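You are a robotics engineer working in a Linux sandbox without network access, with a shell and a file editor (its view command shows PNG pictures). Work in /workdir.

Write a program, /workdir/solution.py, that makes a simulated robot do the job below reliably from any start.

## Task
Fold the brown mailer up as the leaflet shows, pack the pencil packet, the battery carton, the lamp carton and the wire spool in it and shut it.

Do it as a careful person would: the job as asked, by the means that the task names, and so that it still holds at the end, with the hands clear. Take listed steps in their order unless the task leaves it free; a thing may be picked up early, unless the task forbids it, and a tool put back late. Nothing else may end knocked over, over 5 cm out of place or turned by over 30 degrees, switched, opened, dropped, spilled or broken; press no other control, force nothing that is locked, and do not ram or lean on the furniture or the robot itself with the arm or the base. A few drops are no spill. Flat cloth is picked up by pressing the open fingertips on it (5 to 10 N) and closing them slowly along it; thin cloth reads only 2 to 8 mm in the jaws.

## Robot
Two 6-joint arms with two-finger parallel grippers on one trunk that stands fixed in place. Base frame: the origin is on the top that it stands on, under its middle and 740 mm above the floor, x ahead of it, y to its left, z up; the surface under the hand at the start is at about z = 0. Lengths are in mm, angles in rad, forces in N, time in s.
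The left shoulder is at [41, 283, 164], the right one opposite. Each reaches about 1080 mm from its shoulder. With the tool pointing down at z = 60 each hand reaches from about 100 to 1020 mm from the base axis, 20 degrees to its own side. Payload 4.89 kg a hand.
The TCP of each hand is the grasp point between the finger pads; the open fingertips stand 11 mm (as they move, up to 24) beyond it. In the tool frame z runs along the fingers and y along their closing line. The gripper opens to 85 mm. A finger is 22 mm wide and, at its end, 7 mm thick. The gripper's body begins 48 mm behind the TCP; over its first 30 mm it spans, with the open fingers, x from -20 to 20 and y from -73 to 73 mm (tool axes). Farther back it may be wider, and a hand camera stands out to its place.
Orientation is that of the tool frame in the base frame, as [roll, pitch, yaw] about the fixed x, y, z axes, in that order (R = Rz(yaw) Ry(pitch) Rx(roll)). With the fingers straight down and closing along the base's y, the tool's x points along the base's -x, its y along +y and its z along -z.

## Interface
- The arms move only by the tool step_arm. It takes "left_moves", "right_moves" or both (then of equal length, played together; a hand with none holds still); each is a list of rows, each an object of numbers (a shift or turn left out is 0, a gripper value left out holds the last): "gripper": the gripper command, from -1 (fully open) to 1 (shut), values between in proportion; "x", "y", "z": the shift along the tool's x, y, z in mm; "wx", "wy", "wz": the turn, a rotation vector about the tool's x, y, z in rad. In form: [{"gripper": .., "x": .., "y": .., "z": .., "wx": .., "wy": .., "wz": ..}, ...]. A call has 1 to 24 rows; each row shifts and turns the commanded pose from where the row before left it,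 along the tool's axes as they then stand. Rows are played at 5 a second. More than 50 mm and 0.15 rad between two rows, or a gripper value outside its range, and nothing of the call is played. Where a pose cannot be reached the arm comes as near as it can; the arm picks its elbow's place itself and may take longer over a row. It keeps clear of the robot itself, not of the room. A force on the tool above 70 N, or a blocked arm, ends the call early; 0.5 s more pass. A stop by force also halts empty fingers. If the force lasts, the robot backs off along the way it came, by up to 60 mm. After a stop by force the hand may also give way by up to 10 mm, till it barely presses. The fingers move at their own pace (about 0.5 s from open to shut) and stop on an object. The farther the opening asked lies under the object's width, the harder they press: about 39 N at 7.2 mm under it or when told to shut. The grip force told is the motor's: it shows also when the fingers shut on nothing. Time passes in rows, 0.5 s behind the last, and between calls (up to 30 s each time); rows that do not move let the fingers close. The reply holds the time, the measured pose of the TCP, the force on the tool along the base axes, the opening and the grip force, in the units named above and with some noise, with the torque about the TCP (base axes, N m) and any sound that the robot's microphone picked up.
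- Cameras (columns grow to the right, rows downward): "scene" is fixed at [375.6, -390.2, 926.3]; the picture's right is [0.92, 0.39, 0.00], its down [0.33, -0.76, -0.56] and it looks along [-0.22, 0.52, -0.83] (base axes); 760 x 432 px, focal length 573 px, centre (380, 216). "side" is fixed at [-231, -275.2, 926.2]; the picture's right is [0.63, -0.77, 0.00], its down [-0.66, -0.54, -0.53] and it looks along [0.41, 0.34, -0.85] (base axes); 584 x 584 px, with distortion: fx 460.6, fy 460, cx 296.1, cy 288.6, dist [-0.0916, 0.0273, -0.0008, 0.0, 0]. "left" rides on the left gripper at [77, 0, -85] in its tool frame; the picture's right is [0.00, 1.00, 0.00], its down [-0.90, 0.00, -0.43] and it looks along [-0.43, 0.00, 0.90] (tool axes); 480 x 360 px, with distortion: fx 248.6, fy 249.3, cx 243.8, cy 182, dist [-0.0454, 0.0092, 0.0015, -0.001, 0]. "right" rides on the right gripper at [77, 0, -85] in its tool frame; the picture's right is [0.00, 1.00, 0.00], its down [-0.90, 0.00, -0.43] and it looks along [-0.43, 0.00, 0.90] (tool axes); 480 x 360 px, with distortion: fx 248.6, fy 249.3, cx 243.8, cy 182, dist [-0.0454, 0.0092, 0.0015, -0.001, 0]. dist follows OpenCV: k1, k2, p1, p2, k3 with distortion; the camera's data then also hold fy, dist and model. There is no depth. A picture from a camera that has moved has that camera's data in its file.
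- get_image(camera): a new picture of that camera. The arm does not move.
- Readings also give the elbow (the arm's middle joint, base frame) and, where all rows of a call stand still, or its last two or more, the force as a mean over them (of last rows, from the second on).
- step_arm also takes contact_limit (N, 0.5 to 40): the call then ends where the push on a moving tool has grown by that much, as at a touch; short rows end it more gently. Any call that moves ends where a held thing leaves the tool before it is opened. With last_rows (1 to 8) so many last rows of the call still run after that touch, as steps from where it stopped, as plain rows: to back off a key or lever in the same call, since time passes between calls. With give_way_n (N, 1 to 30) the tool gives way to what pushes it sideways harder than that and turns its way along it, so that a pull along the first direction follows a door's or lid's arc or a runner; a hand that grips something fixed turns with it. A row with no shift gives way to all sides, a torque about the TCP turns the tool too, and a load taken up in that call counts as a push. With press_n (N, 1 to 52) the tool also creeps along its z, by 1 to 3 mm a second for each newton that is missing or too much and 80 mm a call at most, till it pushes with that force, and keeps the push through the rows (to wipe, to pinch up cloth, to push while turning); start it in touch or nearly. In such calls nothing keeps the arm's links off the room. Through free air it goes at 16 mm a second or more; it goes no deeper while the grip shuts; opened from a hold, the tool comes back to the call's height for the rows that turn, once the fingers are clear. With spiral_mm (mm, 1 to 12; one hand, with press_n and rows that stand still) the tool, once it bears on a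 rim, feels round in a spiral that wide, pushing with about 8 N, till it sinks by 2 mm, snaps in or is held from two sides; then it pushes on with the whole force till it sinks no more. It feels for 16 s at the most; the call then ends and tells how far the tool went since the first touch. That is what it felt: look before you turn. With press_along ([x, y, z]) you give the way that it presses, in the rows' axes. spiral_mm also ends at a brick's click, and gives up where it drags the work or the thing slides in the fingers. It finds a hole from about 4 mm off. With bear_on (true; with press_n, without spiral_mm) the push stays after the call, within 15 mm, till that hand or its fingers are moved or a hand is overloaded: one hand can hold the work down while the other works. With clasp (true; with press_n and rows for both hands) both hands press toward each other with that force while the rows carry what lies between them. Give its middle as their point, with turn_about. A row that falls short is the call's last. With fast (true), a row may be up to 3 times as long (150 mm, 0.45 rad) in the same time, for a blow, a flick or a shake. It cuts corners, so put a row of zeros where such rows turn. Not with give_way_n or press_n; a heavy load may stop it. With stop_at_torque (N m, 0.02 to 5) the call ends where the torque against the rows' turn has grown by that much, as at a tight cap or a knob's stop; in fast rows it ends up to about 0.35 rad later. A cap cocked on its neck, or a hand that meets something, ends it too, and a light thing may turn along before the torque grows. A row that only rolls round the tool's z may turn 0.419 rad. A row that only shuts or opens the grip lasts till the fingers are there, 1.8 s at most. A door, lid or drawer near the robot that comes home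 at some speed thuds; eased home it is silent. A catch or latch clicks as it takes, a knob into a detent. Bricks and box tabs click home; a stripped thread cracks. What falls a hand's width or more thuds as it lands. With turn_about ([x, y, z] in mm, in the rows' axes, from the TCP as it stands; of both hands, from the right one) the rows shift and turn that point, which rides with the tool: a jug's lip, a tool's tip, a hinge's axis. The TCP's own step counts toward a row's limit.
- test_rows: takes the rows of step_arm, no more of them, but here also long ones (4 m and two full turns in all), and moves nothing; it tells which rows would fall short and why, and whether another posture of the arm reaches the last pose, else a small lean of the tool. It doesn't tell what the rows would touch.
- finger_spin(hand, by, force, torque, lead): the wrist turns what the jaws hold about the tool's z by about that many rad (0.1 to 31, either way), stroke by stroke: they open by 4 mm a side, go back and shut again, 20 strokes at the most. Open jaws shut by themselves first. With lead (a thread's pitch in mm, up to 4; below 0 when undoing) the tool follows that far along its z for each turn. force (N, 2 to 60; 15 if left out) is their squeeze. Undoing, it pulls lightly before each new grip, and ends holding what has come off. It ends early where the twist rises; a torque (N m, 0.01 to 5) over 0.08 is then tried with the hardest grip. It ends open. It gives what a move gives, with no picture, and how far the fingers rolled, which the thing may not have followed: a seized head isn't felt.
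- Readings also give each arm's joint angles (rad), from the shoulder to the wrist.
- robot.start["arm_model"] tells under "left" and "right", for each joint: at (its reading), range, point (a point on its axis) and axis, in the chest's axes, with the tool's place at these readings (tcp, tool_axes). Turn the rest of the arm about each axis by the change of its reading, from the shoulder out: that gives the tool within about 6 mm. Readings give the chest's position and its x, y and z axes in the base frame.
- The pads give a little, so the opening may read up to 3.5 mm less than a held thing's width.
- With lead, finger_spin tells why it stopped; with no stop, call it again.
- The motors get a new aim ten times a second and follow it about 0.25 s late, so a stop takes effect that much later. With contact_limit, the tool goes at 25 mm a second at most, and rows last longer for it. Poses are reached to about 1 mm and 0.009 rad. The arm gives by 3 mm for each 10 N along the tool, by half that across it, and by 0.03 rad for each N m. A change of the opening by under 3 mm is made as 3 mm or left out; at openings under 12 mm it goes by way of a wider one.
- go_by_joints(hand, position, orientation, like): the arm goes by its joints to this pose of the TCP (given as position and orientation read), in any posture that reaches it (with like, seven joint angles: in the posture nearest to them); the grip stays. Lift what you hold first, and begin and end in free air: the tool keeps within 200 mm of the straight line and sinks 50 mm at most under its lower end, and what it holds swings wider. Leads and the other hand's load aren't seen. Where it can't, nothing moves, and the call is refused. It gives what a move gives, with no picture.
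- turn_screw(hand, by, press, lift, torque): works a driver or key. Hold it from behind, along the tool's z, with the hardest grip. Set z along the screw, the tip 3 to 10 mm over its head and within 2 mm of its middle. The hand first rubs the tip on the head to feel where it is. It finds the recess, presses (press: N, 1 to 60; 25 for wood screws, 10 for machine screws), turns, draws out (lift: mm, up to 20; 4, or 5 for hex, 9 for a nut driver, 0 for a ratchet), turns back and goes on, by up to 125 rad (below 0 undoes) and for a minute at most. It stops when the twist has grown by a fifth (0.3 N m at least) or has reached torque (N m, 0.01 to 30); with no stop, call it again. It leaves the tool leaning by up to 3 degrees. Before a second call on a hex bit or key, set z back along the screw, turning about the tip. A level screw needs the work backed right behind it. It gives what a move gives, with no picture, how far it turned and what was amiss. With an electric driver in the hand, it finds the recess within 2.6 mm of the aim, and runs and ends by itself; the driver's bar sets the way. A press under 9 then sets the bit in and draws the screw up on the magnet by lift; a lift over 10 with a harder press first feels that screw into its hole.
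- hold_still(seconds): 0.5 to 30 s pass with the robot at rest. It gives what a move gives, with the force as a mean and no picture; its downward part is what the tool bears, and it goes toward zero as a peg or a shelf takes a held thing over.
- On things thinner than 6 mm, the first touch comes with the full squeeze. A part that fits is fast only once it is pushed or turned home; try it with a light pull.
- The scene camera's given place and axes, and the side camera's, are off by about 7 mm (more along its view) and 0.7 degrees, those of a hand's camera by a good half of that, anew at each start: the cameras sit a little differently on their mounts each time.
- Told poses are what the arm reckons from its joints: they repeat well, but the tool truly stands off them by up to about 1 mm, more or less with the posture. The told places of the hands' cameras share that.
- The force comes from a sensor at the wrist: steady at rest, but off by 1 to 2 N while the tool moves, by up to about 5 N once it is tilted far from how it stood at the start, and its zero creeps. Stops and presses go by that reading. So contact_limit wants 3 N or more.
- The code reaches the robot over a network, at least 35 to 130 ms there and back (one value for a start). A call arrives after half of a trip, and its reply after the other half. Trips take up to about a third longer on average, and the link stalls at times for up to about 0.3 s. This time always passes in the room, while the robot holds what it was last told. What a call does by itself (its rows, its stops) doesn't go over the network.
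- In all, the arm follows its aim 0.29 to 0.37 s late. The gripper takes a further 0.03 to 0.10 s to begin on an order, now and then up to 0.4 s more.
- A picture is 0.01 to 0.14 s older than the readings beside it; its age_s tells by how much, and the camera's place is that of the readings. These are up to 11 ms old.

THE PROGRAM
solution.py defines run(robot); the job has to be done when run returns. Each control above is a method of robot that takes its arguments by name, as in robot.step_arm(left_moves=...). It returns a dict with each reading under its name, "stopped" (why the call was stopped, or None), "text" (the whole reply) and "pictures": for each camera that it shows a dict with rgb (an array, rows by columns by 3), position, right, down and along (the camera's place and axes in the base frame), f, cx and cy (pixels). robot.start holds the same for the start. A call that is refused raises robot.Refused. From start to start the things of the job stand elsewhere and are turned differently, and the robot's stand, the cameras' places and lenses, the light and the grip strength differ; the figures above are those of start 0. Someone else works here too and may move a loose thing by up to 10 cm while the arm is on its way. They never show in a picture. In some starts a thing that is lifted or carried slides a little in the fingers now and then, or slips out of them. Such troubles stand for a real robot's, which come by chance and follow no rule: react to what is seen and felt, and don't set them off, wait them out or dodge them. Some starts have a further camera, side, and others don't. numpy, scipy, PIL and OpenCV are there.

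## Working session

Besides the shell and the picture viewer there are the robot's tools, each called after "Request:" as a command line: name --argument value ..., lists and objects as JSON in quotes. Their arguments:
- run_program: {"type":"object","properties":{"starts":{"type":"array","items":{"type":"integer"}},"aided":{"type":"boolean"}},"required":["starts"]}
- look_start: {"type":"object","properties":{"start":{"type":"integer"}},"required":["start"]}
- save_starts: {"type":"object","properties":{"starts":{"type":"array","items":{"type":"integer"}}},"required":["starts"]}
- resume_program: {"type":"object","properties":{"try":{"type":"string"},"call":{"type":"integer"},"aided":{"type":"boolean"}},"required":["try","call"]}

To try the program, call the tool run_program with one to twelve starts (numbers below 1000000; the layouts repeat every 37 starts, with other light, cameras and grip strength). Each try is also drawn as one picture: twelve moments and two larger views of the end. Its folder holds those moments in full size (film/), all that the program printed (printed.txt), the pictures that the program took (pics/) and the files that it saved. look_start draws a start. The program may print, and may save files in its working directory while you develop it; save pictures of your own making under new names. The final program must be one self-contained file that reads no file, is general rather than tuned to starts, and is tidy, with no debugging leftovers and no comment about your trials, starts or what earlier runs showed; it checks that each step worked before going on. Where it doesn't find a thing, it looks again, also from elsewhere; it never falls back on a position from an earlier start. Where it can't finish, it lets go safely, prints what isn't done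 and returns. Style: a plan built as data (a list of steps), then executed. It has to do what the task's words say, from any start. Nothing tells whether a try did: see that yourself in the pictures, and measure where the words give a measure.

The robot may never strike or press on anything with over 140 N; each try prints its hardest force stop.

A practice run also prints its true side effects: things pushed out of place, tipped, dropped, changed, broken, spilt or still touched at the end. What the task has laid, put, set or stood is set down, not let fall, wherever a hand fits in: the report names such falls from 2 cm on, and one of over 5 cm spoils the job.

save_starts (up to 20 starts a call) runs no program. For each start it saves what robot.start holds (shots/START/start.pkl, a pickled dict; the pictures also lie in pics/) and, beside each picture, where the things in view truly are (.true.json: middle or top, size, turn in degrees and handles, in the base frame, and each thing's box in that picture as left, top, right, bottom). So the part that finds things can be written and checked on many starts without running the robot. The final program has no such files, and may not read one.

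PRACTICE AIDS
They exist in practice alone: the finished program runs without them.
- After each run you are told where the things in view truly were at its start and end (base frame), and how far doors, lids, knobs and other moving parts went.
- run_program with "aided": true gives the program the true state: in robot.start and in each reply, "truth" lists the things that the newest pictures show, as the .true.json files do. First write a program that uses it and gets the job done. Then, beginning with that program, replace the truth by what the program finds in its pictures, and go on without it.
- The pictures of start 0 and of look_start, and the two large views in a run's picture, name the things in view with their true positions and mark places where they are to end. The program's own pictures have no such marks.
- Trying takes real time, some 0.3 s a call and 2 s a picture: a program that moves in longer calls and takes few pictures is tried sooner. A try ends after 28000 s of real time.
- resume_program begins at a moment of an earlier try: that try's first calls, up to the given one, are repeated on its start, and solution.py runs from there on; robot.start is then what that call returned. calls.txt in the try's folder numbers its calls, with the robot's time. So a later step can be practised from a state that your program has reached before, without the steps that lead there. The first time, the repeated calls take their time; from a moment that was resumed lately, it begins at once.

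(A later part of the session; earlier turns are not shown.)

```bash
cd /workdir; cat dev/motion.py; cat dev/steps.py; cat dev/devjob.py; cat dev/mk; cat dev/L
```

```text
import numpy as np
import cv2

HANDS = ('left', 'right')
OPEN = 85.0


class Trouble(Exception):
    """A step did not go as planned."""


# ---------------------------------------------------------------- poses

def turn(vector):
    """Rotation matrix of a rotation vector in degrees."""
    return cv2.Rodrigues(np.radians(np.array(vector, float)))[0]


def turn_vector(matrix):
    return cv2.Rodrigues(matrix)[0].ravel()


def unit(angle):
    return np.array([np.cos(np.radians(angle)), np.sin(np.radians(angle))])


def wrap(angle, period=360.0):
    return (angle + period / 2) % period - period / 2


def tip_length(gap):
    """How far the fingertips stand beyond the TCP at this opening."""
    return np.sqrt(57.5 ** 2 - (gap / 2 - 5.7) ** 2) - 33.3


def attitude(pose):
    """Tool axes of a pose: [x, y, z of the fingertips, yaw, lean to x, lean to y, opening]."""
    return turn([-pose[5], pose[4], 0]) @ turn([0, 0, pose[3]]) @ np.diag([-1.0, 1.0, -1.0])


def tool_frame(pose):
    axes = attitude(pose)
    return pose[:3] - tip_length(pose[6]) * axes[:, 2], axes


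def raised(pose, z):
    return np.r_[pose[:2], z, pose[3:]]


class Place:
    """A frame on the table; for the mailer, u points to the lid and v to the left."""

    def __init__(self, x, y, angle):
        self.xy = np.array([x, y], float)
        self.angle = float(angle)
        self.axes = turn([0, 0, angle])[:2, :2]

    def at(self, u, v, z, yaw=0.0, lean=(0.0, 0.0), gap=0.0):
        return np.r_[self.xy + self.axes @ [u, v], z, yaw + self.angle, self.axes @ lean, gap]

    def local(self, point):
        return self.axes.T @ (np.asarray(point)[:2] - self.xy)

    def shifted(self, u, v):
        return Place(*(self.xy + self.axes @ [u, v]), self.angle)

    def toward(self, other, share):
        return Place(*(self.xy + share * (other.xy - self.xy)), self.angle + share * (other.angle - self.angle))


TABLE = Place(0, 0, 0)


# ---------------------------------------------------------------- the two hands

class Hands:
    """Moves the hands through lists of poses and keeps track of where they were sent."""

    def __init__(self, robot):
        self.robot = robot
        self.reading = robot.start
        self.heard = ''
        self.pose = {hand: np.r_[np.zeros(6), OPEN] for hand in HANDS}
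        for hand in HANDS:
            self.pose[hand] = self.measured(hand)

    def measured(self, hand):
        roll, pitch, yaw = np.degrees(self.reading[hand + '_orientation'])
        axes = turn([0, 0, yaw]) @ turn([0, pitch, 0]) @ turn([roll, 0, 0])
        back = -axes[:, 2]
        lean = back[:2] * np.degrees(1 / np.sinc(np.arccos(min(back[2], 1.0)) / np.pi))
        camera = turn([lean[1], -lean[0], 0]) @ -axes[:, 0]
        old = self.pose[hand]
        yaw = old[3] + wrap(np.degrees(np.arctan2(camera[1], camera[0])) - old[3])
        return np.r_[self.reading[hand + '_position'] - tip_length(old[6]) * back, yaw, lean, old[6]]

    def force(self, hand):
        return np.array(self.reading[hand + '_force'])

    def opening(self, hand):
        return self.reading[hand + '_gripper_width']

    def move(self, step=45.0, touch=None, **paths):
        """Pass through the poses given for each hand; True if a touch ended the move."""
        tracks = {hand: [self.pose[hand]] for hand in paths}
        for goals in zip(*paths.values()):
            count = max(self.rows_needed(tracks[hand][-1], goal, step) for hand, goal in zip(paths, goals))
            for hand, goal in zip(paths, goals):
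                tracks[hand] += list(np.linspace(tracks[hand][-1], goal, count + 1)[1:])
        rows = {hand: [self.row(a, b) for a, b in zip(track, track[1:])] for hand, track in tracks.items()}
        total = len(next(iter(rows.values())))
        for first in range(0, total, 24):
            last = min(first + 24, total)
            call = {hand + '_moves': rows[hand][first:last] for hand in rows}
            if touch:
                call['contact_limit'] = touch
            self.reading = self.robot.step_arm(**call)
            self.heard += self.reading['text']
            for hand in rows:
                self.pose[hand] = tracks[hand][last]
            stopped = self.reading['stopped']
            astray = [hand for hand in rows if self.is_astray(hand)]
            if stopped or astray:
                holding = {hand: [self.pose[hand]] for hand in HANDS if hand not in rows and self.pose[hand][2] < 3}
                for hand in HANDS if stopped else astray:
                    self.pose[hand] = self.measured(hand)
                if stopped and touch:
                    if holding:
                        self.move(step=4, **holding)
                    return True
                raise Trouble(stopped or f'the {astray[0]} hand fell short of its pose')
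        return False

    def is_astray(self, hand):
        miss = np.linalg.norm(self.measured(hand)[:3] - self.pose[hand][:3])
        return miss > 5 + 0.4 * np.linalg.norm(self.force(hand))

    @staticmethod
    def rows_needed(start, goal, step):
        change = goal - start
        angle = np.hypot(abs(change[3]), np.linalg.norm(change[4:6]))
        return int(max(1, np.ceil(np.linalg.norm(change[:3]) / step), np.ceil(angle / min(7.0, 0.5 * step))))

    @staticmethod
    def row(start, goal):
        (p0, r0), (p1, r1) = tool_frame(start), tool_frame(goal)
        values = np.r_[r0.T @ (p1 - p0), turn_vector(r0.T @ r1)]
        row = dict(zip(('x', 'y', 'z', 'wx', 'wy', 'wz'), map(float, values)))
        row['gripper'] = float(np.clip(1 - goal[6] / 42.6, -1, 1))
        return row

    def travel(self, over, **goals):
        """Go up to a height, across, and down to the goals."""
        paths = {}
        for hand, goal in goals.items():
            now = self.pose[hand]
            paths[hand] = [raised(now, max(now[2], over)), raised(goal, max(goal[2], over)), goal]
        self.move(**paths)

    def lift(self, hand, z):
        self.move(**{hand: [raised(self.pose[hand], z)]})

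    def press(self, hand, force=20.0):
        """Lower the fingertips onto the card till they hold it down; gives the height they are sent to."""
        pose = self.pose[hand]
        corner = resting(raised(pose, 0))[2]
        self.move(step=8, **{hand: [raised(pose, corner + 9), raised(pose, corner + 1)]})
        for _ in range(4):
            missing = force - self.force(hand)[2]
            if abs(missing) < 3:
                return self.pose[hand][2] - corner
            self.move(step=3, **{hand: [raised(pose, self.pose[hand][2] - missing / 2.8)]})
        raise Trouble('the card could not be held down')


# ---------------------------------------------------------------- folding

FINGER = 11.0           # half the width of a finger
FLAT_PLACE = Place(115, 200, -12)
WALL_PLACE = Place(240, 200, -12)
PACK_PLACE = Place(245, 62, -18)
SIDE = {'left': 1, 'right': -1}


def other(hand):
    return 'right' if hand == 'left' else 'left'


def by_edge(pose, side=1):
    """Shift a pose so that the fingertips' edge away from the camera (-1) or toward it (1) is at its point."""
    return np.r_[pose[:3] - side * FINGER * attitude(pose)[:, 0], pose[3:]]


def resting(pose):
    """Raise a leaning pose so that the lowest corner of the shut fingertips is at its height."""
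    axes = attitude(pose)
    return raised(pose, pose[2] + FINGER * abs(axes[2, 0]) + 7.5 * abs(axes[2, 1]))


def find_edge(hands, hand, inward):
    """Set the fingertips just over the table outside a card's edge and slide them up to it."""
    pose = hands.pose[hand]
    hands.move(step=8, **{hand: [raised(pose, 5)]})
    if not hands.move(step=2, touch=4, **{hand: [raised(pose, -4)]}):
        raise Trouble('the table was not felt')
    start = raised(pose, hands.pose[hand][2] + 1.0)
    hands.move(**{hand: [start]})
    goal = start.copy()
    goal[:2] += 20 * inward
    if not hands.move(step=2, touch=4, **{hand: [goal]}):
        raise Trouble('the edge of the card was not felt')
    return hands.pose[hand]


def lift_arc(length):
    """(distance from the crease, height) of a fingertip that rubs a flap's edge up off the table."""
    return [(length * unit(a)[0] - bite, length * unit(a)[1] - lag)
            for a, bite, lag in ((0, 1.2, 0), (3, 2.0, 0), (7, 2.5, 0), (12, 2.8, 0), (18, 2.8, 0),
                                 (25, 2.8, 0), (32, 2.8, 0.5), (40, 2.5, 1.5))]


def slide_blank(job):
    """Draw the flat blank away from the leaflet till a finger has room at the end of its tuck flap."""
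    hands, box = job.hands, job.box
    excess = box.at(309, 0, 0)[0] - 380
    if excess > 0:
        start = box.at(178, -30, 20, 90)
        hands.travel(120, right=start)
        start[2] = hands.press('right', 12)
        hands.move(step=15, right=[start - np.r_[(excess + 10) / 0.72, np.zeros(6)]])
        hands.lift('right', 30)
        job.note('dragged')


def lift_flap(job):
    hands, box = job.hands, job.box
    v = np.clip(-20 - 1.2 * box.angle, -40, 30)
    hands.travel(60, right=box.at(137, v - 12, 30, 90, (-12, -12)), left=box.at(291 + FINGER + 7, v, 30))
    hands.press('right')
    touch = find_edge(hands, 'left', -box.axes[:, 0])
    crease = box.local(touch)[0] - 54
    job.box = box.shifted(crease - FINGER - 237, 0)
    arc = lift_arc(54) + [(32, 39), (22, 43), (10, 45), (0, 43)]
    hands.move(step=4, left=[box.at(crease + d, v, touch[2] + z) for d, z in arc])
    job.note('flap lifted')
    hands.move(step=10, left=[box.at(crease + 44, v, 45), box.at(crease + 44, v, 80)])
    job.note('flap left')
    hands.move(right=[raised(hands.pose['right'], 30), box.at(60, -110, 60, 90)])


def lid_point(box, wall, lid, along, v=0.0, gap=0.0):
    """Pose of the left hand over the lid's end, for these directions of the back wall and the lid."""
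    u, z = np.array([59.3, 1.5]) + 63.1 * unit(wall) + along * unit(lid)
    return box.at(u, v, z, -90, (90 - lid, 0), gap)


def raise_back_wall(job):
    hands, box = job.hands, job.box
    v = 35
    hands.travel(80, left=box.at(257, v, 22, -90, gap=60))
    hands.move(step=4, left=[box.at(237, v, 24, -90, gap=20), box.at(237, v, 24, -90), box.at(237, v, 24, -90)])
    job.note('flap gripped %.1f' % hands.opening('left'))
    hands.move(step=15, left=[box.toward(FLAT_PLACE, share).at(237, v, 25, -90) for share in np.linspace(0.2, 1, 5)])
    box = job.box = FLAT_PLACE
    job.note('placed')
    hands.travel(45, right=resting(box.at(-38, -35, 25, 90, (25, 0))))
    depth = hands.press('right', 14)
    left, right = [], []
    for angle in np.arange(10, 91, 10):
        place = box.toward(WALL_PLACE, np.interp(angle, [10, 50], [0, 1]))
        corner = np.array([59.3, 1.5]) + 177 * unit(angle)
        left.append(place.at(corner[0], v, corner[1] + 22.5, -90))
        right.append(resting(place.at(-38, -35, depth, 90, (np.interp(angle, [20, 50, 90], [25, 0, -10]), 0))))
    for k in range(9):
        hands.move(step=12, left=left[k:k + 1], right=right[k:k + 1]); job.note('')
    box = job.box = WALL_PLACE
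    hands.move(step=6, left=[lid_point(box, 90, 90, 136, v, 18), lid_point(box, 90, 90, 136, v, 18), lid_point(box, 90, 90, 101, v, 18)],)
    job.note('slid down')
    hands.move(left=[lid_point(box, 90, 90, 101, v)] * 2, right=[resting(box.at(-38, -35, depth, 90, (-22, 0)))] * 2)
    job.note('lid gripped %.1f' % hands.opening('left'))
    for wall in (105, 120, 135, 150, 160, 167):
        hands.move(step=6, left=[lid_point(box, wall - 7, 90, 101, v), lid_point(box, wall, 90, 101, v)]); job.note('')
    hands.move(step=8, left=[lid_point(box, wall, lid, 101, v) for wall, lid in ((155, 88), (140, 85), (125, 80), (110, 75), (92, 68))])
    job.note('back')
    hands.move(left=[lid_point(box, 92, 68, 101, v, 40), lid_point(box, 92, 68, 101, v, 60), lid_point(box, 92, 68, 190, v, 60)])
    job.note('let go')


def come_out(job):
    """Bring the hands over the leaflet and out from under the shelf."""
    hands = job.hands
    hands.move(**{hand: [raised(hands.pose[hand], 290)] for hand in HANDS})
    hands.move(left=[TABLE.at(340, 300, 290, gap=OPEN)], right=[TABLE.at(340, -160, 290, gap=OPEN)])

np.set_printoptions(suppress=True, linewidth=200)


class DevJob:
    def __init__(self, robot, out=None):
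        self.robot = robot; self.hands = Hands(robot); self.out = out; self.box = None; self.marks = []
        self.verbose = False; inner = self.hands.move
        def move(*a, **k):
            try: return inner(*a, **k)
            finally:
                if self.verbose:
                    H = self.hands
                    self.note('   ' + ' '.join('%s%s%s w%.1f' % (h[0], np.round(H.pose[h][:3], 1), np.round(H.measured(h)[:3] - H.pose[h][:3], 1), H.opening(h)) for h in HANDS if h in k or np.linalg.norm(H.force(h)) > 4) + ' ' + (H.reading['stopped'] or '')[:self.verbose])
        self.hands.move = move
    def log(self, *a):
        print(*a, file=self.out, flush=True)
    def true_box(self):
        t = [t for t in self.hands.reading['truth'] if t['name'] == 'brown mailer'][0]
        return Place(*t['centre'][:2], wrap(t['yaw'] + 90))
    def note(self, text=''):
        r = self.hands.reading; T = {t['name']: t for t in r.get('truth', [])}; m = T.get('brown mailer'); self.marks.append(r['clock'])
        ang = ' '.join('%s=%.0f' % (''.join(w[0] for w in n.split()[2:]), t['now']) for n, t in T.items() if 'now' in t and 'mailer' in n and abs(t['now']) > 0.5)
        where = '(%.0f %.0f %.0f|%.0f t%.0f)' % (*m['centre'], wrap(m['yaw'] + 90), m.get('tilt', 0)) if m else ''
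        f = 'L%s R%s' % tuple(np.round(self.hands.force(h)).astype(int) for h in HANDS)
        snd = [l for l in self.hands.heard.split('\n') if 'sound' in l.lower()]; self.hands.heard = ''
        self.log('%.1f' % r['clock'], text, where, ang, f, snd or '', self.robot.report() if self.out is None else '')
    def pic(self, cam, name=None):
        import pickle
        r = self.robot.get_image(camera=cam)
        if name:
            pickle.dump(r, open(name + '.pkl', 'wb')); cv2.imwrite(name + '.png', r['pictures'][cam]['rgb'][:, :, ::-1])
        if 'truth' in r: self.hands.reading['truth'] = r['truth']
        return r
#!/bin/bash
# usage: mk < body of run()
cd /workdir/dev; { cat motion.py steps.py devjob.py; echo; echo; echo 'def run(robot):'; echo "    job = DevJob(robot, open('log.txt', 'w')); hands = job.hands"; echo '    try:'; sed 's/^/        /'; echo '    except Trouble as e:'; echo "        job.log('TROUBLE', e); job.note('trouble')"; } > ../solution.py
#!/bin/bash
cat $(ls -d /workdir/runs/* | tail -1)/log.txt
```

```bash
cd /workdir; cat dev/localsim.py; cat dev/harness.py dev/t1.py dev/cam.py; tail -30 solution.py
```

```text
import numpy as np, mujoco, pickle, cv2, json, glob
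from scipy.spatial.transform import Rotation as Rot
from scipy.spatial import ConvexHull
from kin import Arm, rv
H=('left','right')
def mir(P): return [(u,-v) for u,v in P]
def rect(u0,u1,v0,v1): return [(u0,v0),(u1,v0),(u1,v1),(u0,v1)]
FE=[(-62,94.5),(-62,146),(-64,148),(-103,148),(-116,124),(-117.5,94.5)]
BE=[(63,95),(63,146),(65,148.5),(105,148.5),(118.5,125),(120,95)]
WG=[(125.5,87),(128,98),(141,115),(158,129),(175,139.5),(211,139.5),(230,87)]
# name,parent,hinge point,axis,polygon,length
PAN=[('front wall','base',(-59,0),(0,1),rect(-119.5,-59,-93,93),186),
     ('back wall','base',(59.3,0),(0,-1),rect(59.3,122.4,-93.5,93.5),187),
     ('lid','back wall',(122.4,0),(0,-1),rect(122.4,237,-87,87),172),
     ('tuck flap','lid',(237,0),(0,-1),[(237,-80),(270,-80),(284,-74),(291,-58),(291,58),(284,74),(270,80),(237,80)],160)]
for n,s in (('left',1),('right',-1)):
    f=(lambda P:P) if s>0 else mir
    PAN+=[(n+' front ear','front wall',(-90,s*94.5),(s,0),f(FE),56),(n+' back ear','back wall',(91,s*95),(s,0),f(BE),56),
      (n+' lid wing','lid',(178,s*87),(s,0),f(WG),105),(n+' outer wall','base',(0,s*98.2),(s,0),f(rect(-60,60,98.2,161)),118),
      (n+' wall top',n+' outer wall',(0,s*161),(s,0),f(rect(-56,56,161,168.5)),112),
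      (n+' inner wall',n+' wall top',(0,s*168.5),(s,0),f([(-56,168.5),(56,168.5),(54,228.5),(-54,228.5)]),112)]
ITEMS={'pencil packet':((94,32,17),(215,-165),-87,.03),'battery carton':((53,30,19),(153,-153),-95,.045),'lamp carton':((60,36,18),(90,-175),-84,.015),'wire spool':((40,40,19),(25,-157),-90,.02)}
def S(a): return ' '.join('%.6g'%x for x in np.ravel(a))
def M(a): return S(np.array(a,float)/1000)
def xml(x,y,psi,kf):
    assets=[]
    def geom(n,poly,o):
        V=[(u-o[0],v-o[1],z) for u,v in poly for z in (-1.5,1.5)]
        area=ConvexHull(np.array(poly)).volume
        P=np.array(poly)
        if len(poly)==4 and abs(np.ptp(P[:,0])*np.ptp(P[:,1])-area)<1:
            c=P.mean(0)-o; g=f'type="box" pos="{M([c[0],c[1],0])}" size="{M([np.ptp(P[:,0])/2,np.ptp(P[:,1])/2,1.5])}"'
        else:
            assets.append(f'<mesh name="{n}" vertex="{M(V)}"/>'); g=f'type="mesh" mesh="{n}"'
        return f'<geom name="{n}" {g} mass="{area*0.46e-6}" rgba=".75 .58 .36 1" contype="1" conaffinity="7"/>'
    def kids(p,o):
        t=''
        for n,par,h,a,poly,L in PAN:
            if par==p:
                k=0.38*L/1000*kf
                t+=f'<body name="{n}" pos="{M([h[0]-o[0],h[1]-o[1],0])}"><joint name="{n}" axis="{a[0]} {a[1]} 0" stiffness="{k}" damping="{k*0.03}" frictionloss="{k*0.175}" solreffriction="0.004 1" solimpfriction="0.999 0.9999 0.001" armature="2e-5" range="-100 170" solreflimit="0.004 1" solimplimit="0.99 0.999 0.001"/>'+geom(n,poly,np.array(h))+kids(n,h)+'</body>'
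        return t
    q=Rot.from_rotvec([0,0,np.radians(psi)]).as_quat()[[3,0,1,2]]
    card=f'<body name="base" pos="{M([x,y,1.5])}" quat="{S(q)}"><freejoint/>'+geom('base',rect(-59,59.3,-98.2,98.2),np.zeros(2))+kids('base',(0,0))+'</body>'
    g='';eq='';act=''
    assets.append('<mesh name="palm" vertex="%s"/>'%M([(sx*15,sy*yy,z) for sx in(1,-1) for sy in(1,-1) for yy,z in((36,-98),(42,-80),(26,-50),(10,-47))]))
    for i,h in enumerate(H):
        c=f'contype="{8<<i}" conaffinity="1" priority="1" friction="0.7" rgba="{.25+.2*i} .25 {.45-.2*i} 1" mass="0.02"'
        fing=''
        for s,sn in((1,'a'),(-1,'b')):
            fing+=f'<body name="{h}{sn}" gravcomp="1"><joint name="{h}{sn}" type="slide" axis="0 {s} 0" range="0 0.0426" armature="0.3" damping="60"/>'
            for gn,sz in(('pad',(11,3.75,18.75)),('brk',(8,3,17)),('fol',(14,14,6))): fing+=f'<geom name="{h} {gn}{sn}" type="box" size="{M(sz)}" {c}/>'
            fing+='</body>'
            for gn,sz in(('lnk',(19,6,33)),('cpl',(12,6.5,28))): fing+=f'<geom name="{h} {gn}{sn}" type="box" size="{M(sz)}" {c}/>'
        g+=f'''<body name="{h}m" mocap="true" pos="0 0 {1+i}"/><body name="{h}f" pos="0 0 {1+i}" gravcomp="1"><freejoint/><inertial pos="0 0 0" mass="20" diaginertia="1 1 1"/>
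<body name="{h}g" gravcomp="1"><joint name="{h}x" type="slide" axis="1 0 0" stiffness="6700" damping="150" armature="0.5"/><joint name="{h}y" type="slide" axis="0 1 0" stiffness="6700" damping="150" armature="0.5"/><joint name="{h}z" type="slide" axis="0 0 1" stiffness="3300" damping="110" armature="0.5"/>
<geom name="{h} body" type="cylinder" size="0.038 0.03" pos="0 0 -0.125" {c}/><geom name="{h} wrist" type="cylinder" size="0.04 0.07" pos="0 0 -0.22" {c}/><geom name="{h} palm" type="mesh" mesh="palm" {c}/>
<geom name="{h} rear" type="box" size="0.0125 0.018 0.021" pos="-0.0425 0 -0.101" {c}/><geom name="{h} cam" type="box" size="0.014 0.018 0.013" pos="0.081 0 -0.096" euler="0 -25 0" {c}/><geom name="{h} stalk" type="box" size="0.02 0.005 0.005" pos="0.053 0 -0.109" euler="0 -25 0" {c}/>{fing}</body></body>'''
        eq+=f'<weld body1="{h}m" body2="{h}f" solref="0.01 1" solimp="0.99 0.999 0.001"/><joint joint1="{h}a" joint2="{h}b" solref="0.004 1"/>'
        act+=f'<position name="{h}" joint="{h}a" kp="21600" forcerange="-78 78"/>'
    for n,s in(('left',1),('right',-1)):
        eq+=f'<joint name="{n}0" joint1="{n} outer wall" polycoef="1.5708 0 0 0 0" active="false" solref="0.02 1"/><joint name="{n}1" joint1="{n} wall top" polycoef="1.5708 0 0 0 0" active="false" solref="0.02 1"/><joint name="{n}2" joint1="{n} inner wall" polycoef="1.5708 0 0 0 0" active="false" solref="0.02 1"/>'
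    it=''
    for n,(sz,p,yaw,m) in ITEMS.items():
        sh=f'type="cylinder" size="0.02 0.0095"' if 'spool' in n else f'type="box" size="{M(np.array(sz)/2)}"'
        it+=f'<body name="{n}" pos="{M([p[0],p[1],sz[2]/2])}" euler="0 0 {yaw}"><freejoint/><geom name="{n}" {sh} mass="{m}" condim="4" contype="1" conaffinity="7" rgba=".2 .6 .3 1"/></body>'
    return f'''<mujoco><option timestep="0.001" integrator="implicitfast" cone="elliptic" impratio="20" noslip_iterations="0"><flag midphase="disable" multiccd="enable"/></option>
<default><geom friction="0.42" solref="0.004 1" solimp="0.99 0.999 0.0005"/></default><asset>{''.join(assets)}</asset>
<worldbody><geom name="table" type="plane" size="1 1 1" contype="2" conaffinity="24"/>{card}{g}{it}</worldbody><equality>{eq}</equality><actuator>{act}</actuator></mujoco>'''
def segd(a,b,c,d):
    u,v,w=b-a,d-c,a-c; A,B,C,Dd,E=u@u+1e-9,u@v,v@v+1e-9,u@w,v@w; den=A*C-B*B
    s=np.clip((B*E-C*Dd)/den,0,1) if den>1e-6 else 0.
    t=np.clip((B*s+E)/C,0,1); s=np.clip((B*t-Dd)/A,0,1)
    return np.linalg.norm(w+s*u-t*v)
def caps(arm,q,h):
    p,R,P,A=arm.fk(q); n=(P[1]-P[0]); n/=np.linalg.norm(n); T=lambda *l:p+R@np.array(l,float)
    e=P[2]-131*n; w2=(P[5]-P[4])/100
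    return {'base':(P[0]-[0,0,164],P[0]+[0,0,20],66),'shoulder':(P[0],P[1]+20*n,60),'upper':(P[1],P[2],50),'elbow':(e+20*n,e+140*n,55),'fore':(e,P[3],38),
     'w1':(P[3]-20*n,P[3]+120*n,40),'w2':(P[4]-20*w2,P[4]+100*w2,40),'w3':(P[5]-20*R[:,2],T(0,0,-125),40),'cam':(T(80,-5,-97),T(80,5,-97),21),'rear':(T(-38,0,-110),T(-38,0,-92),20),
     'knuck':(T(0,-48,-68),T(0,48,-68),20),'fing':(T(0,0,-50),T(0,0,10),14)}
POLE={'pole':(np.array([0,0,80.]),np.array([-110,0,800.]),24),'polebase':(np.array([0,0,0.]),np.array([0,0,60.]),50),'bracket':(np.array([-70,0,90.]),np.array([30,0,90.]),28)}
def leaflets():
    L=[]
    for f in sorted(glob.glob('/workdir/shots/*/pics/000_side.true.json')):
        for t in json.load(open(f))['things']:
            if t['name']=='mailer leaflet': L.append((*t['centre'][:2],np.radians(t['yaw']+90)))
    return np.array(L)
LEAF=leaflets()
def leafd(P):
    d=P[:,None,:2]-LEAF[None,:,:2]; c,s=np.cos(LEAF[:,2]),np.sin(LEAF[:,2]); u=d[...,0]*c+d[...,1]*s; v=-d[...,0]*s+d[...,1]*c; z=P[:,2:3]
    t=np.clip(((u+96)*96+z*265)/(96**2+265**2),0,1); du=u+96-96*t; dz=z-265*t
    inside=(du>0)&(z<265)
    return np.hypot(np.where(inside,0,np.hypot(du,dz)),np.maximum(abs(v)-210,0)).min(1)
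SELF=[(a,b) for a in('w2','w3','cam','rear','knuck','fing') for b in('base','shoulder','upper')]+[('w1','base'),('w1','shoulder'),('cam','fore'),('w3','fore'),('cam','w1')]
def clearance(arms,q):
    C={h:caps(arms[h],q[h],h) for h in H}; out={}
    def put(k,v,n):
        if v<out.get(k,(1e9,))[0]: out[k]=(v,n)
    for a,(p,r,ra) in C['left'].items():
        for b,(s,t,rb) in C['right'].items():
            if np.abs(p+r-s-t).max()<900: put('arms',segd(p,r,s,t)-ra-rb,a+'-'+b)
    for h in H:
        c=C[h]
        for a,b in SELF: put('self',segd(*c[a][:2],*c[b][:2])-c[a][2]-c[b][2],h[0]+':'+a+'-'+b)
        for a,(p,r,ra) in c.items():
            if a in('base','shoulder'): continue
            for b,(s,t,rb) in POLE.items(): put('pole',segd(p,r,s,t)-ra-rb,h[0]+':'+a)
            put('leaf',leafd(np.linspace(p,r,5)).min()-ra,h[0]+':'+a)
            if a not in('fing','knuck'): put('table',min(p[2],r[2])-ra,h[0]+':'+a)
            for pt in(p,r): put('shelf',np.hypot(max(405-pt[0],0),max(630-pt[2],0))-ra,h[0]+':'+a)
        mg=np.degrees(arms[h].margin(q[h])); put('joint',mg.min(),h[0]+':'+str(mg.argmin()))
        put('wrist',np.degrees(min(abs(q[h][4]),np.pi-abs(q[h][4]))),h[0])
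    return out
LIM=dict(arms=25,self=20,pole=20,leaf=15,table=15,shelf=20,joint=4,wrist=15)
class Refused(Exception): pass
class LocalRobot:
    Refused=Refused
    def __init__(s,x,y,psi,start=0,kf=1,seed=None,err=0,check=True):
        s.m=m=mujoco.MjModel.from_xml_string(xml(x,y,psi,kf)); s.d=d=mujoco.MjData(m); s.check=check
        st=pickle.load(open(f'/workdir/shots/{start}/start.pkl','rb')); s.rng=np.random.default_rng(seed)
        s.arms={h:Arm(st['arm_model'][h]) for h in H}; s.q={h:s.arms[h].at.copy() for h in H}
        s.cmd={h:(np.array(st[h+'_position']),Rot.from_euler('xyz',st[h+'_orientation']).as_matrix()) for h in H}
        s.act={h:s.cmd[h] for h in H}; s.gap={h:85.2 for h in H}; s.gapa=dict(s.gap); s.err=err; s.off={h:s.rng.uniform(-1,1,3)*err for h in H}
        s.J={n:m.joint(n) for n,*_ in PAN}; s.adr=np.array([j.qposadr[0] for j in s.J.values()]); s.smax=np.zeros(len(PAN)); s.frames=[]; s.touch={}; s.worst={}; s.sound=[]; s.film=None; s.peak={h:0 for h in H}
        for h in H:
            a=m.body(h+'f').jntadr[0]; a=m.jnt_qposadr[a]; d.qpos[a:a+3]=(s.cmd[h][0]+s.off[h])/1000; d.qpos[a+3:a+7]=Rot.from_matrix(s.cmd[h][1]).as_quat()[[3,0,1,2]]
            d.joint(h+'a').qpos=d.joint(h+'b').qpos=0.0426
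        s.w0={h:-1 for h in H}; s.tick(s.cmd); s.start=s.reply(); s.start['arm_model']=st['arm_model']; s.start['pictures']={}
    def shape(s,h):
        w=s.d.joint(h+'a').qpos[0]*2000
        if abs(w-s.w0[h])<0.05: return
        s.w0[h]=w; m=s.m; dy=37-(85.4-w)/2; jz=-77.8+np.sqrt(57.5**2-dy*dy); tip=jz+44.5; jy=13.2+dy
        an=np.radians(-7+46*(85.4-w)/85.4); top=np.array([30.6+31.8*np.cos(an),-83.8+31.8*np.sin(an)])
        for sg,n in((1,'a'),(-1,'b')):
            for g,p in(('pad',(3.75,tip-18.75)),('brk',(10.3,tip-21)),('fol',(16,jz-2))): m.geom(f'{h} {g}{n}').pos=np.array([0,sg*p[0],p[1]])/1000
            for g,a,b in(('lnk',np.array([13.2,-77.8]),np.array([jy,jz])),('cpl',top,np.array([jy+18,jz-6.5]))):
                c=(a+b)/2; t=-sg*np.arctan2(*(b-a)); G=m.geom(f'{h} {g}{n}'); G.pos=np.array([0,sg*c[0],c[1]])/1000; G.quat=[np.cos(t/2),np.sin(t/2),0,0]
        m.geom_sameframe[:]=0
    def force(s,h):
        d=s.d; return s.act[h][1]@np.array([d.joint(h+'x').qpos[0]*6700,d.joint(h+'y').qpos[0]*6700,d.joint(h+'z').qpos[0]*3300])
    def tick(s,aim):
        m,d=s.m,s.d
        for i,h in enumerate(H):
            p,R=s.act[h]; e=R.T@aim[h][1]; w=np.array([e[2,1]-e[1,2],e[0,2]-e[2,0],e[1,0]-e[0,1]])/2
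            s.act[h]=(p+(aim[h][0]-p)*0.09,R@rv(w*0.09)); d.mocap_pos[i]=(s.act[h][0]+s.off[h])/1000; mujoco.mju_mat2Quat(d.mocap_quat[i],s.act[h][1].ravel())
            s.gapa[h]+=np.clip(s.gap[h]-s.gapa[h],-1.7,1.7); d.ctrl[i]=(s.gapa[h] if s.gapa[h]>0.1 else -7)/2000; s.shape(h)
        mujoco.mj_step(m,d,10)
        th=np.degrees(d.qpos[s.adr]); sp=np.degrees(m.qpos_spring[s.adr]); Y=30.7+0.613*s.smax
        f=th-sp>Y; new=np.where(f,th-Y,sp); over=new>s.smax; new=np.where(over,(th-30.7)/1.613,new); new=np.where(f,np.maximum(new,sp),sp)
        new=np.minimum(new,th+np.maximum(Y/2,30)); s.smax=np.maximum(s.smax,new); m.qpos_spring[s.adr]=np.radians(new)
        for n,sg in(('left',1),('right',-1)):
            if not d.eq_active[m.equality(n+'0').id] and d.joint(n+' inner wall').qpos[0]+d.joint(n+' wall top').qpos[0]>2.9:
                b=d.body(n+' inner wall'); B=d.body('base'); t=B.xmat.reshape(3,3).T@(b.xpos+b.xmat.reshape(3,3)@[0,sg*.06,0]-B.xpos)*1000
                if abs(sg*t[1]-90.7)<1.5 and abs(d.joint(n+' outer wall').qpos[0]-1.57)<0.1:
                    for k in '012': d.eq_active[m.equality(n+k).id]=1
                    s.sound.append('a click')
        if round(d.time*100)%5==0:
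            for h in H: s.peak[h]=max(s.peak[h],np.linalg.norm(s.force(h)))
            for g1,g2 in d.contact.geom:
                a,b=m.geom(g1).name,m.geom(g2).name
                if (m.geom_contype[g1]>=8)!=(m.geom_contype[g2]>=8):
                    if m.geom_contype[g2]>=8: a,b=b,a
                    s.touch.setdefault(b,set()).add(a[0]+a.split()[1][:3])
        if s.film is not None and round(d.time*100)%20==0: s.film.append(s.snap())
    def snap(s): return (s.d.time,s.d.geom_xpos.copy(),s.d.geom_xmat.copy(),dict(s.q))
    def angles(s): return {n:np.degrees(s.d.qpos[j.qposadr[0]]) for n,j in s.J.items()}
    def truth(s):
        T=[]
        for n,b in [('brown mailer','base')]+[(n,n) for n in ITEMS]:
            B=s.d.body(b); R=B.xmat.reshape(3,3)
            T.append(dict(name=n,centre=list(B.xpos*1000),yaw=np.degrees(np.arctan2(R[1,0],R[0,0]))-(90 if b=='base' else 0),tilt=np.degrees(np.arccos(min(1,R[2,2])))))
        return T+[dict(name='brown mailer '+n,now=a) for n,a in s.angles().items()]
    def reply(s,stopped=None):
        r=dict(stopped=stopped,clock=s.d.time,truth=s.truth(),text='\n'.join('sound: '+x for x in s.sound),pictures={}); s.sound=[]
        for h in H:
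            B=s.d.body(h+'g'); r[h+'_position']=list(B.xpos*1000-s.off[h]); r[h+'_orientation']=list(Rot.from_matrix(B.xmat.reshape(3,3)).as_euler('xyz'))
            r[h+'_force']=list(s.force(h)); r[h+'_gripper_width']=s.d.joint(h+'a').qpos[0]*2000; r[h+'_finger_force']=abs(s.d.actuator_force[H.index(h)])/2
        return r
    def kin(s):
        for h in H:
            s.q[h],e=s.arms[h].ik(*s.cmd[h],s.q[h])
            if e>0.003: s.worst['IK']=(-1,h)
        for k,v in clearance(s.arms,s.q).items():
            if v[0]<s.worst.get(k,(LIM[k],))[0]: s.worst[k]=v
    def step_arm(s,left_moves=None,right_moves=None,contact_limit=None):
        rows=dict(left=left_moves,right=right_moves); n=max(len(r or []) for r in rows.values()); assert 1<=n<=24 and all(r is None or len(r)==n for r in rows.values())
        f0={h:s.force(h) for h in H}; stopped=None
        for i in range(n):
            a=dict(s.cmd); dl={}
            for h in H:
                r=rows[h][i] if rows[h] else {}
                t=np.array([r.get(k,0) for k in 'xyz']); w=np.array([r.get(k,0) for k in('wx','wy','wz')]); assert t@t<=2500.1 and w@w<=0.02251,(t,w)
                dl[h]=(a[h][1]@t,w)
                if 'gripper' in r: assert -1<=r['gripper']<=1; s.gap[h]=(1-r['gripper'])*42.6
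            N=20 if not contact_limit else max(20,int(max(np.linalg.norm(dl[h][0]) for h in H)*4))
            for k in range(1,N+1):
                s.cmd={h:(a[h][0]+dl[h][0]*k/N,a[h][1]@rv(dl[h][1]*k/N)) for h in H}; s.tick(s.cmd)
                for h in H:
                    if contact_limit and rows[h] and np.linalg.norm(s.force(h)-f0[h])>contact_limit:
                        stopped=f'stopped in row {i+1}: the force on the tool changed by as much as was asked'; f=s.force(h)-f0[h]
                        s.cmd[h]=(s.d.body(h+'g').xpos*1000-s.off[h]-f/np.linalg.norm(f)*0.3,s.cmd[h][1])
                    if np.linalg.norm(s.force(h))>70: stopped='stopped: force above 70 N'
                if stopped: break
            if s.check and any(np.abs(dl[h][0]).max()+np.abs(dl[h][1]).max()>0 for h in H): s.kin()
            if stopped: break
        for k in range(70): s.tick(s.cmd)
        return s.reply(stopped)
    def hold_still(s,seconds):
        for k in range(int(seconds*100)): s.tick(s.cmd)
        return s.reply()
    def get_image(s,camera): return dict(truth=s.truth(),pictures={},stopped=None,text='')
    def report(s):
        t=' '.join(f"{k}<{','.join(sorted(v))}>" for k,v in s.touch.items()); w=' '.join(f'{k}={v[0]:.0f}({v[1]})' for k,v in s.worst.items()); pk='F%.0f/%.0f'%tuple(s.peak.values())
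        s.touch={}; s.worst={}; s.peak={h:0 for h in H}; return pk+' '+t+('  !! '+w if w else '')
    def save(s): return pickle.dumps(({k:v for k,v in s.__dict__.items() if k not in('J','film')}))
    @staticmethod
    def load(b):
        s=LocalRobot.__new__(LocalRobot); s.__dict__.update(pickle.loads(b)); s.J={n:s.m.joint(n) for n,*_ in PAN}; s.film=None; s.start=dict(s.start,**s.reply()); return s
    def draw(s,snap,at,az,el,scale=1.1,W=400,Hh=330,arms=False):
        t,X,R,q=snap; m=s.m; az,el=np.radians(az),np.radians(el)
        f=-np.array([np.cos(az)*np.cos(el),np.sin(az)*np.cos(el),np.sin(el)]); r=np.cross(f,[0,0,1]); r/=np.linalg.norm(r); C=np.array([r,np.cross(f,r),f])
        im=np.full((Hh,W,3),235,np.uint8); zb=np.full((Hh,W),1e9); ids=np.zeros((Hh,W),int); objs=[]
        ring=np.array([(np.cos(a),np.sin(a)) for a in np.arange(12)*np.pi/6])
        for g in range(1,m.ngeom):
            sz=m.geom_size[g]
            if m.geom_type[g]==6: V=np.array([(a,b,c) for a in(1,-1) for b in(1,-1) for c in(1,-1)])*sz
            elif m.geom_type[g]==5: V=np.array([(*(p*sz[0]),c*sz[1]) for p in ring for c in(1,-1)])
            else: k=m.geom_dataid[g]; V=m.mesh_vert[m.mesh_vertadr[k]:m.mesh_vertadr[k]+m.mesh_vertnum[k]]
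            objs.append(((V@R[g].reshape(3,3).T+X[g])*1000,m.geom_rgba[g][:3]*255))
        if arms:
            ico=np.array([(a,b,c) for a in(1,0,-1) for b in(1,0,-1) for c in(1,0,-1) if a or b or c],float); ico/=np.linalg.norm(ico,axis=1)[:,None]
            for h in H:
                for n,(a,b,rr) in list(caps(s.arms[h],q[h],h).items())[:7]+list(POLE.items()): objs.append((np.vstack([a+ico*rr,b+ico*rr]),np.array([170,190,210])))
        for k,(V,col) in enumerate(objs):
            P=(V-at)@C.T*scale+[W/2,Hh/2,0]; E=ConvexHull(P).equations
            x0,y0=np.maximum(np.floor(P.min(0)[:2]).astype(int),0); x1,y1=np.minimum(np.ceil(P.max(0)[:2]).astype(int),[W,Hh])
            if x1<=x0 or y1<=y0: continue
            mask=np.zeros((Hh,W),np.uint8); cv2.fillConvexPoly(mask,cv2.convexHull((P[:,:2]*16).astype(np.int32)),1,shift=4)
            E=np.unique(E[E[:,2]<-0.02].round(5),axis=0); xx,yy=np.meshgrid(np.arange(x0,x1),np.arange(y0,y1))
            Z=-(xx[...,None]*E[:,0]+yy[...,None]*E[:,1]+E[:,3])/E[:,2]; i=Z.argmax(-1); z=Z.max(-1); sl=np.s_[y0:y1,x0:x1]
            ok=(mask[sl]>0)&(z<zb[sl]); zb[sl][ok]=z[ok]; ids[sl][ok]=k+1; im[sl][ok]=np.clip((0.75+0.45*(E[:,:3]@[-.4,-.6,-.7]))[i][ok][:,None]*col,0,255)
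        im[1:][ids[1:]!=ids[:-1]]=40; im[:,1:][ids[:,1:]!=ids[:,:-1]]=40
        cv2.putText(im,'%.1f'%t,(4,14),0,.45,(200,0,0)); return im[:,:,::-1]
import sys,time,os; sys.path.insert(0,'/workdir/dev')
from localsim import *
import types
np.set_printoptions(precision=1,suppress=True,linewidth=200)
def load():
    m=types.ModuleType('main'); src=''.join(open('/workdir/dev/'+f).read() for f in('motion.py','steps.py','devjob.py')); exec(compile(src,'main','exec'),m.__dict__); return m
def sheet(r,times=None,n=12,az=-90,el=8,at=None,scale=.9,cols=4,name='a',arms=False,t0=0,t1=1e9,W=400,Hh=330):
    F=[f for f in r.film if t0<=f[0]<=t1]; T=np.array([f[0] for f in F])
    if times is None: times=np.linspace(T[0],T[-1],n)
    ims=[]
    for t in times:
        f=F[np.argmin(abs(T-t))]; c=f[1][r.m.geom('base').id]*1000+np.array(at if at is not None else [60,0,120.])
        for a,e in zip(np.atleast_1d(az),np.atleast_1d(el)): ims.append(r.draw(f,c,a,e,scale,W,Hh,arms=arms))
    while len(ims)%cols: ims.append(ims[0]*0)
    cv2.imwrite(f'/workdir/tmp/{name}.png',np.vstack([np.hstack(ims[i:i+cols]) for i in range(0,len(ims),cols)]))
def store(name,r,job): pickle.dump((r.save(),job.hands.pose,(*job.box.xy,job.box.angle)),open(f'/workdir/tmp/{name}.st','wb'))
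def restore(m,name):
    b,pose,box=pickle.load(open(f'/workdir/tmp/{name}.st','rb')); r=LocalRobot.load(b); job=m.DevJob(r); job.hands.pose=pose; job.box=m.Place(*box); r.film=[]; r.report(); return r,job
from harness import *
m=load(); r=LocalRobot(75,200,-12); job=m.DevJob(r); job.box=job.true_box(); r.film=[]
job.hands.travel(340,left=m.TABLE.at(330,250,200),right=m.TABLE.at(200,50,200)); r.report()
try: m.lift_flap(job); m.raise_back_wall(job)
except m.Trouble as e: print('TROUBLE',e)
store('back',r,job)
sheet(r,job.marks[6:][:10],az=-102,el=0,scale=.6,at=[60,0,150],W=320,Hh=250,cols=5)
import numpy as np, cv2, pickle
def project(c,P):
    P=np.asarray(P,float)-c['position']; z=P@c['along']; x=P@c['right']/z; y=P@c['down']/z
    if 'dist' in c:
        k1,k2,p1,p2,k3=c['dist']; r=x*x+y*y; g=1+r*(k1+r*(k2+r*k3))
        x,y=x*g+2*p1*x*y+p2*(r+2*x*x), y*g+p1*(r+2*y*y)+2*p2*x*y
    return np.stack([c['cx']+c['f']*x,c['cy']+c.get('fy',c['f'])*y],-1),z
def ortho(c,o,psi,u0,u1,v0,v1,s=2,z=3):
    U,V=np.meshgrid(np.arange(u1,u0,-1/s),np.arange(v1,v0,-1/s),indexing='ij')
    P=np.stack([o[0]+U*np.cos(psi)-V*np.sin(psi),o[1]+U*np.sin(psi)+V*np.cos(psi),0*U+z],-1)
    px,d=project(c,P); px=px.astype(np.float32)
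    return cv2.remap(c['rgb'],px[...,0],px[...,1],cv2.INTER_CUBIC),px,d
        r = self.hands.reading; T = {t['name']: t for t in r.get('truth', [])}; m = T.get('brown mailer'); self.marks.append(r['clock'])
        ang = ' '.join('%s=%.0f' % (''.join(w[0] for w in n.split()[2:]), t['now']) for n, t in T.items() if 'now' in t and 'mailer' in n and abs(t['now']) > 0.5)
        where = '(%.0f %.0f %.0f|%.0f t%.0f)' % (*m['centre'], wrap(m['yaw'] + 90), m.get('tilt', 0)) if m else ''
        f = 'L%s R%s' % tuple(np.round(self.hands.force(h)).astype(int) for h in HANDS)
        snd = [l for l in self.hands.heard.split('\n') if 'sound' in l.lower()]; self.hands.heard = ''
        self.log('%.1f' % r['clock'], text, where, ang, f, snd or '', self.robot.report() if self.out is None else '')
    def pic(self, cam, name=None):
        import pickle
        r = self.robot.get_image(camera=cam)
        if name:
            pickle.dump(r, open(name + '.pkl', 'wb')); cv2.imwrite(name + '.png', r['pictures'][cam]['rgb'][:, :, ::-1])
        if 'truth' in r: self.hands.reading['truth'] = r['truth']
        return r


def run(robot):
    job = DevJob(robot, open('log.txt', 'w')); hands = job.hands
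    try:
        come_out(job); hands.move(right=[TABLE.at(260, 60, 330, gap=OPEN)])
        job.pic('right'); job.pic('side'); job.box = job.true_box(); job.note('start')
        slide_blank(job); box = job.box = job.true_box()
        v=-5
        hands.travel(60, right=box.at(137, v - 12, 30, 90, (-12, -12)), left=box.at(291 + FINGER + 7, v, 30))
        hands.press('right'); job.verbose=20
        touch = find_edge(hands, 'left', -box.axes[:, 0])
        crease = box.local(touch)[0] - 54
        for d,z in lift_arc(54): hands.move(step=4, left=[box.at(crease + d, v, touch[2] + z)])
        job.pic('left','a')
    except Trouble as e:
        job.log('TROUBLE', e); job.note('trouble')
```

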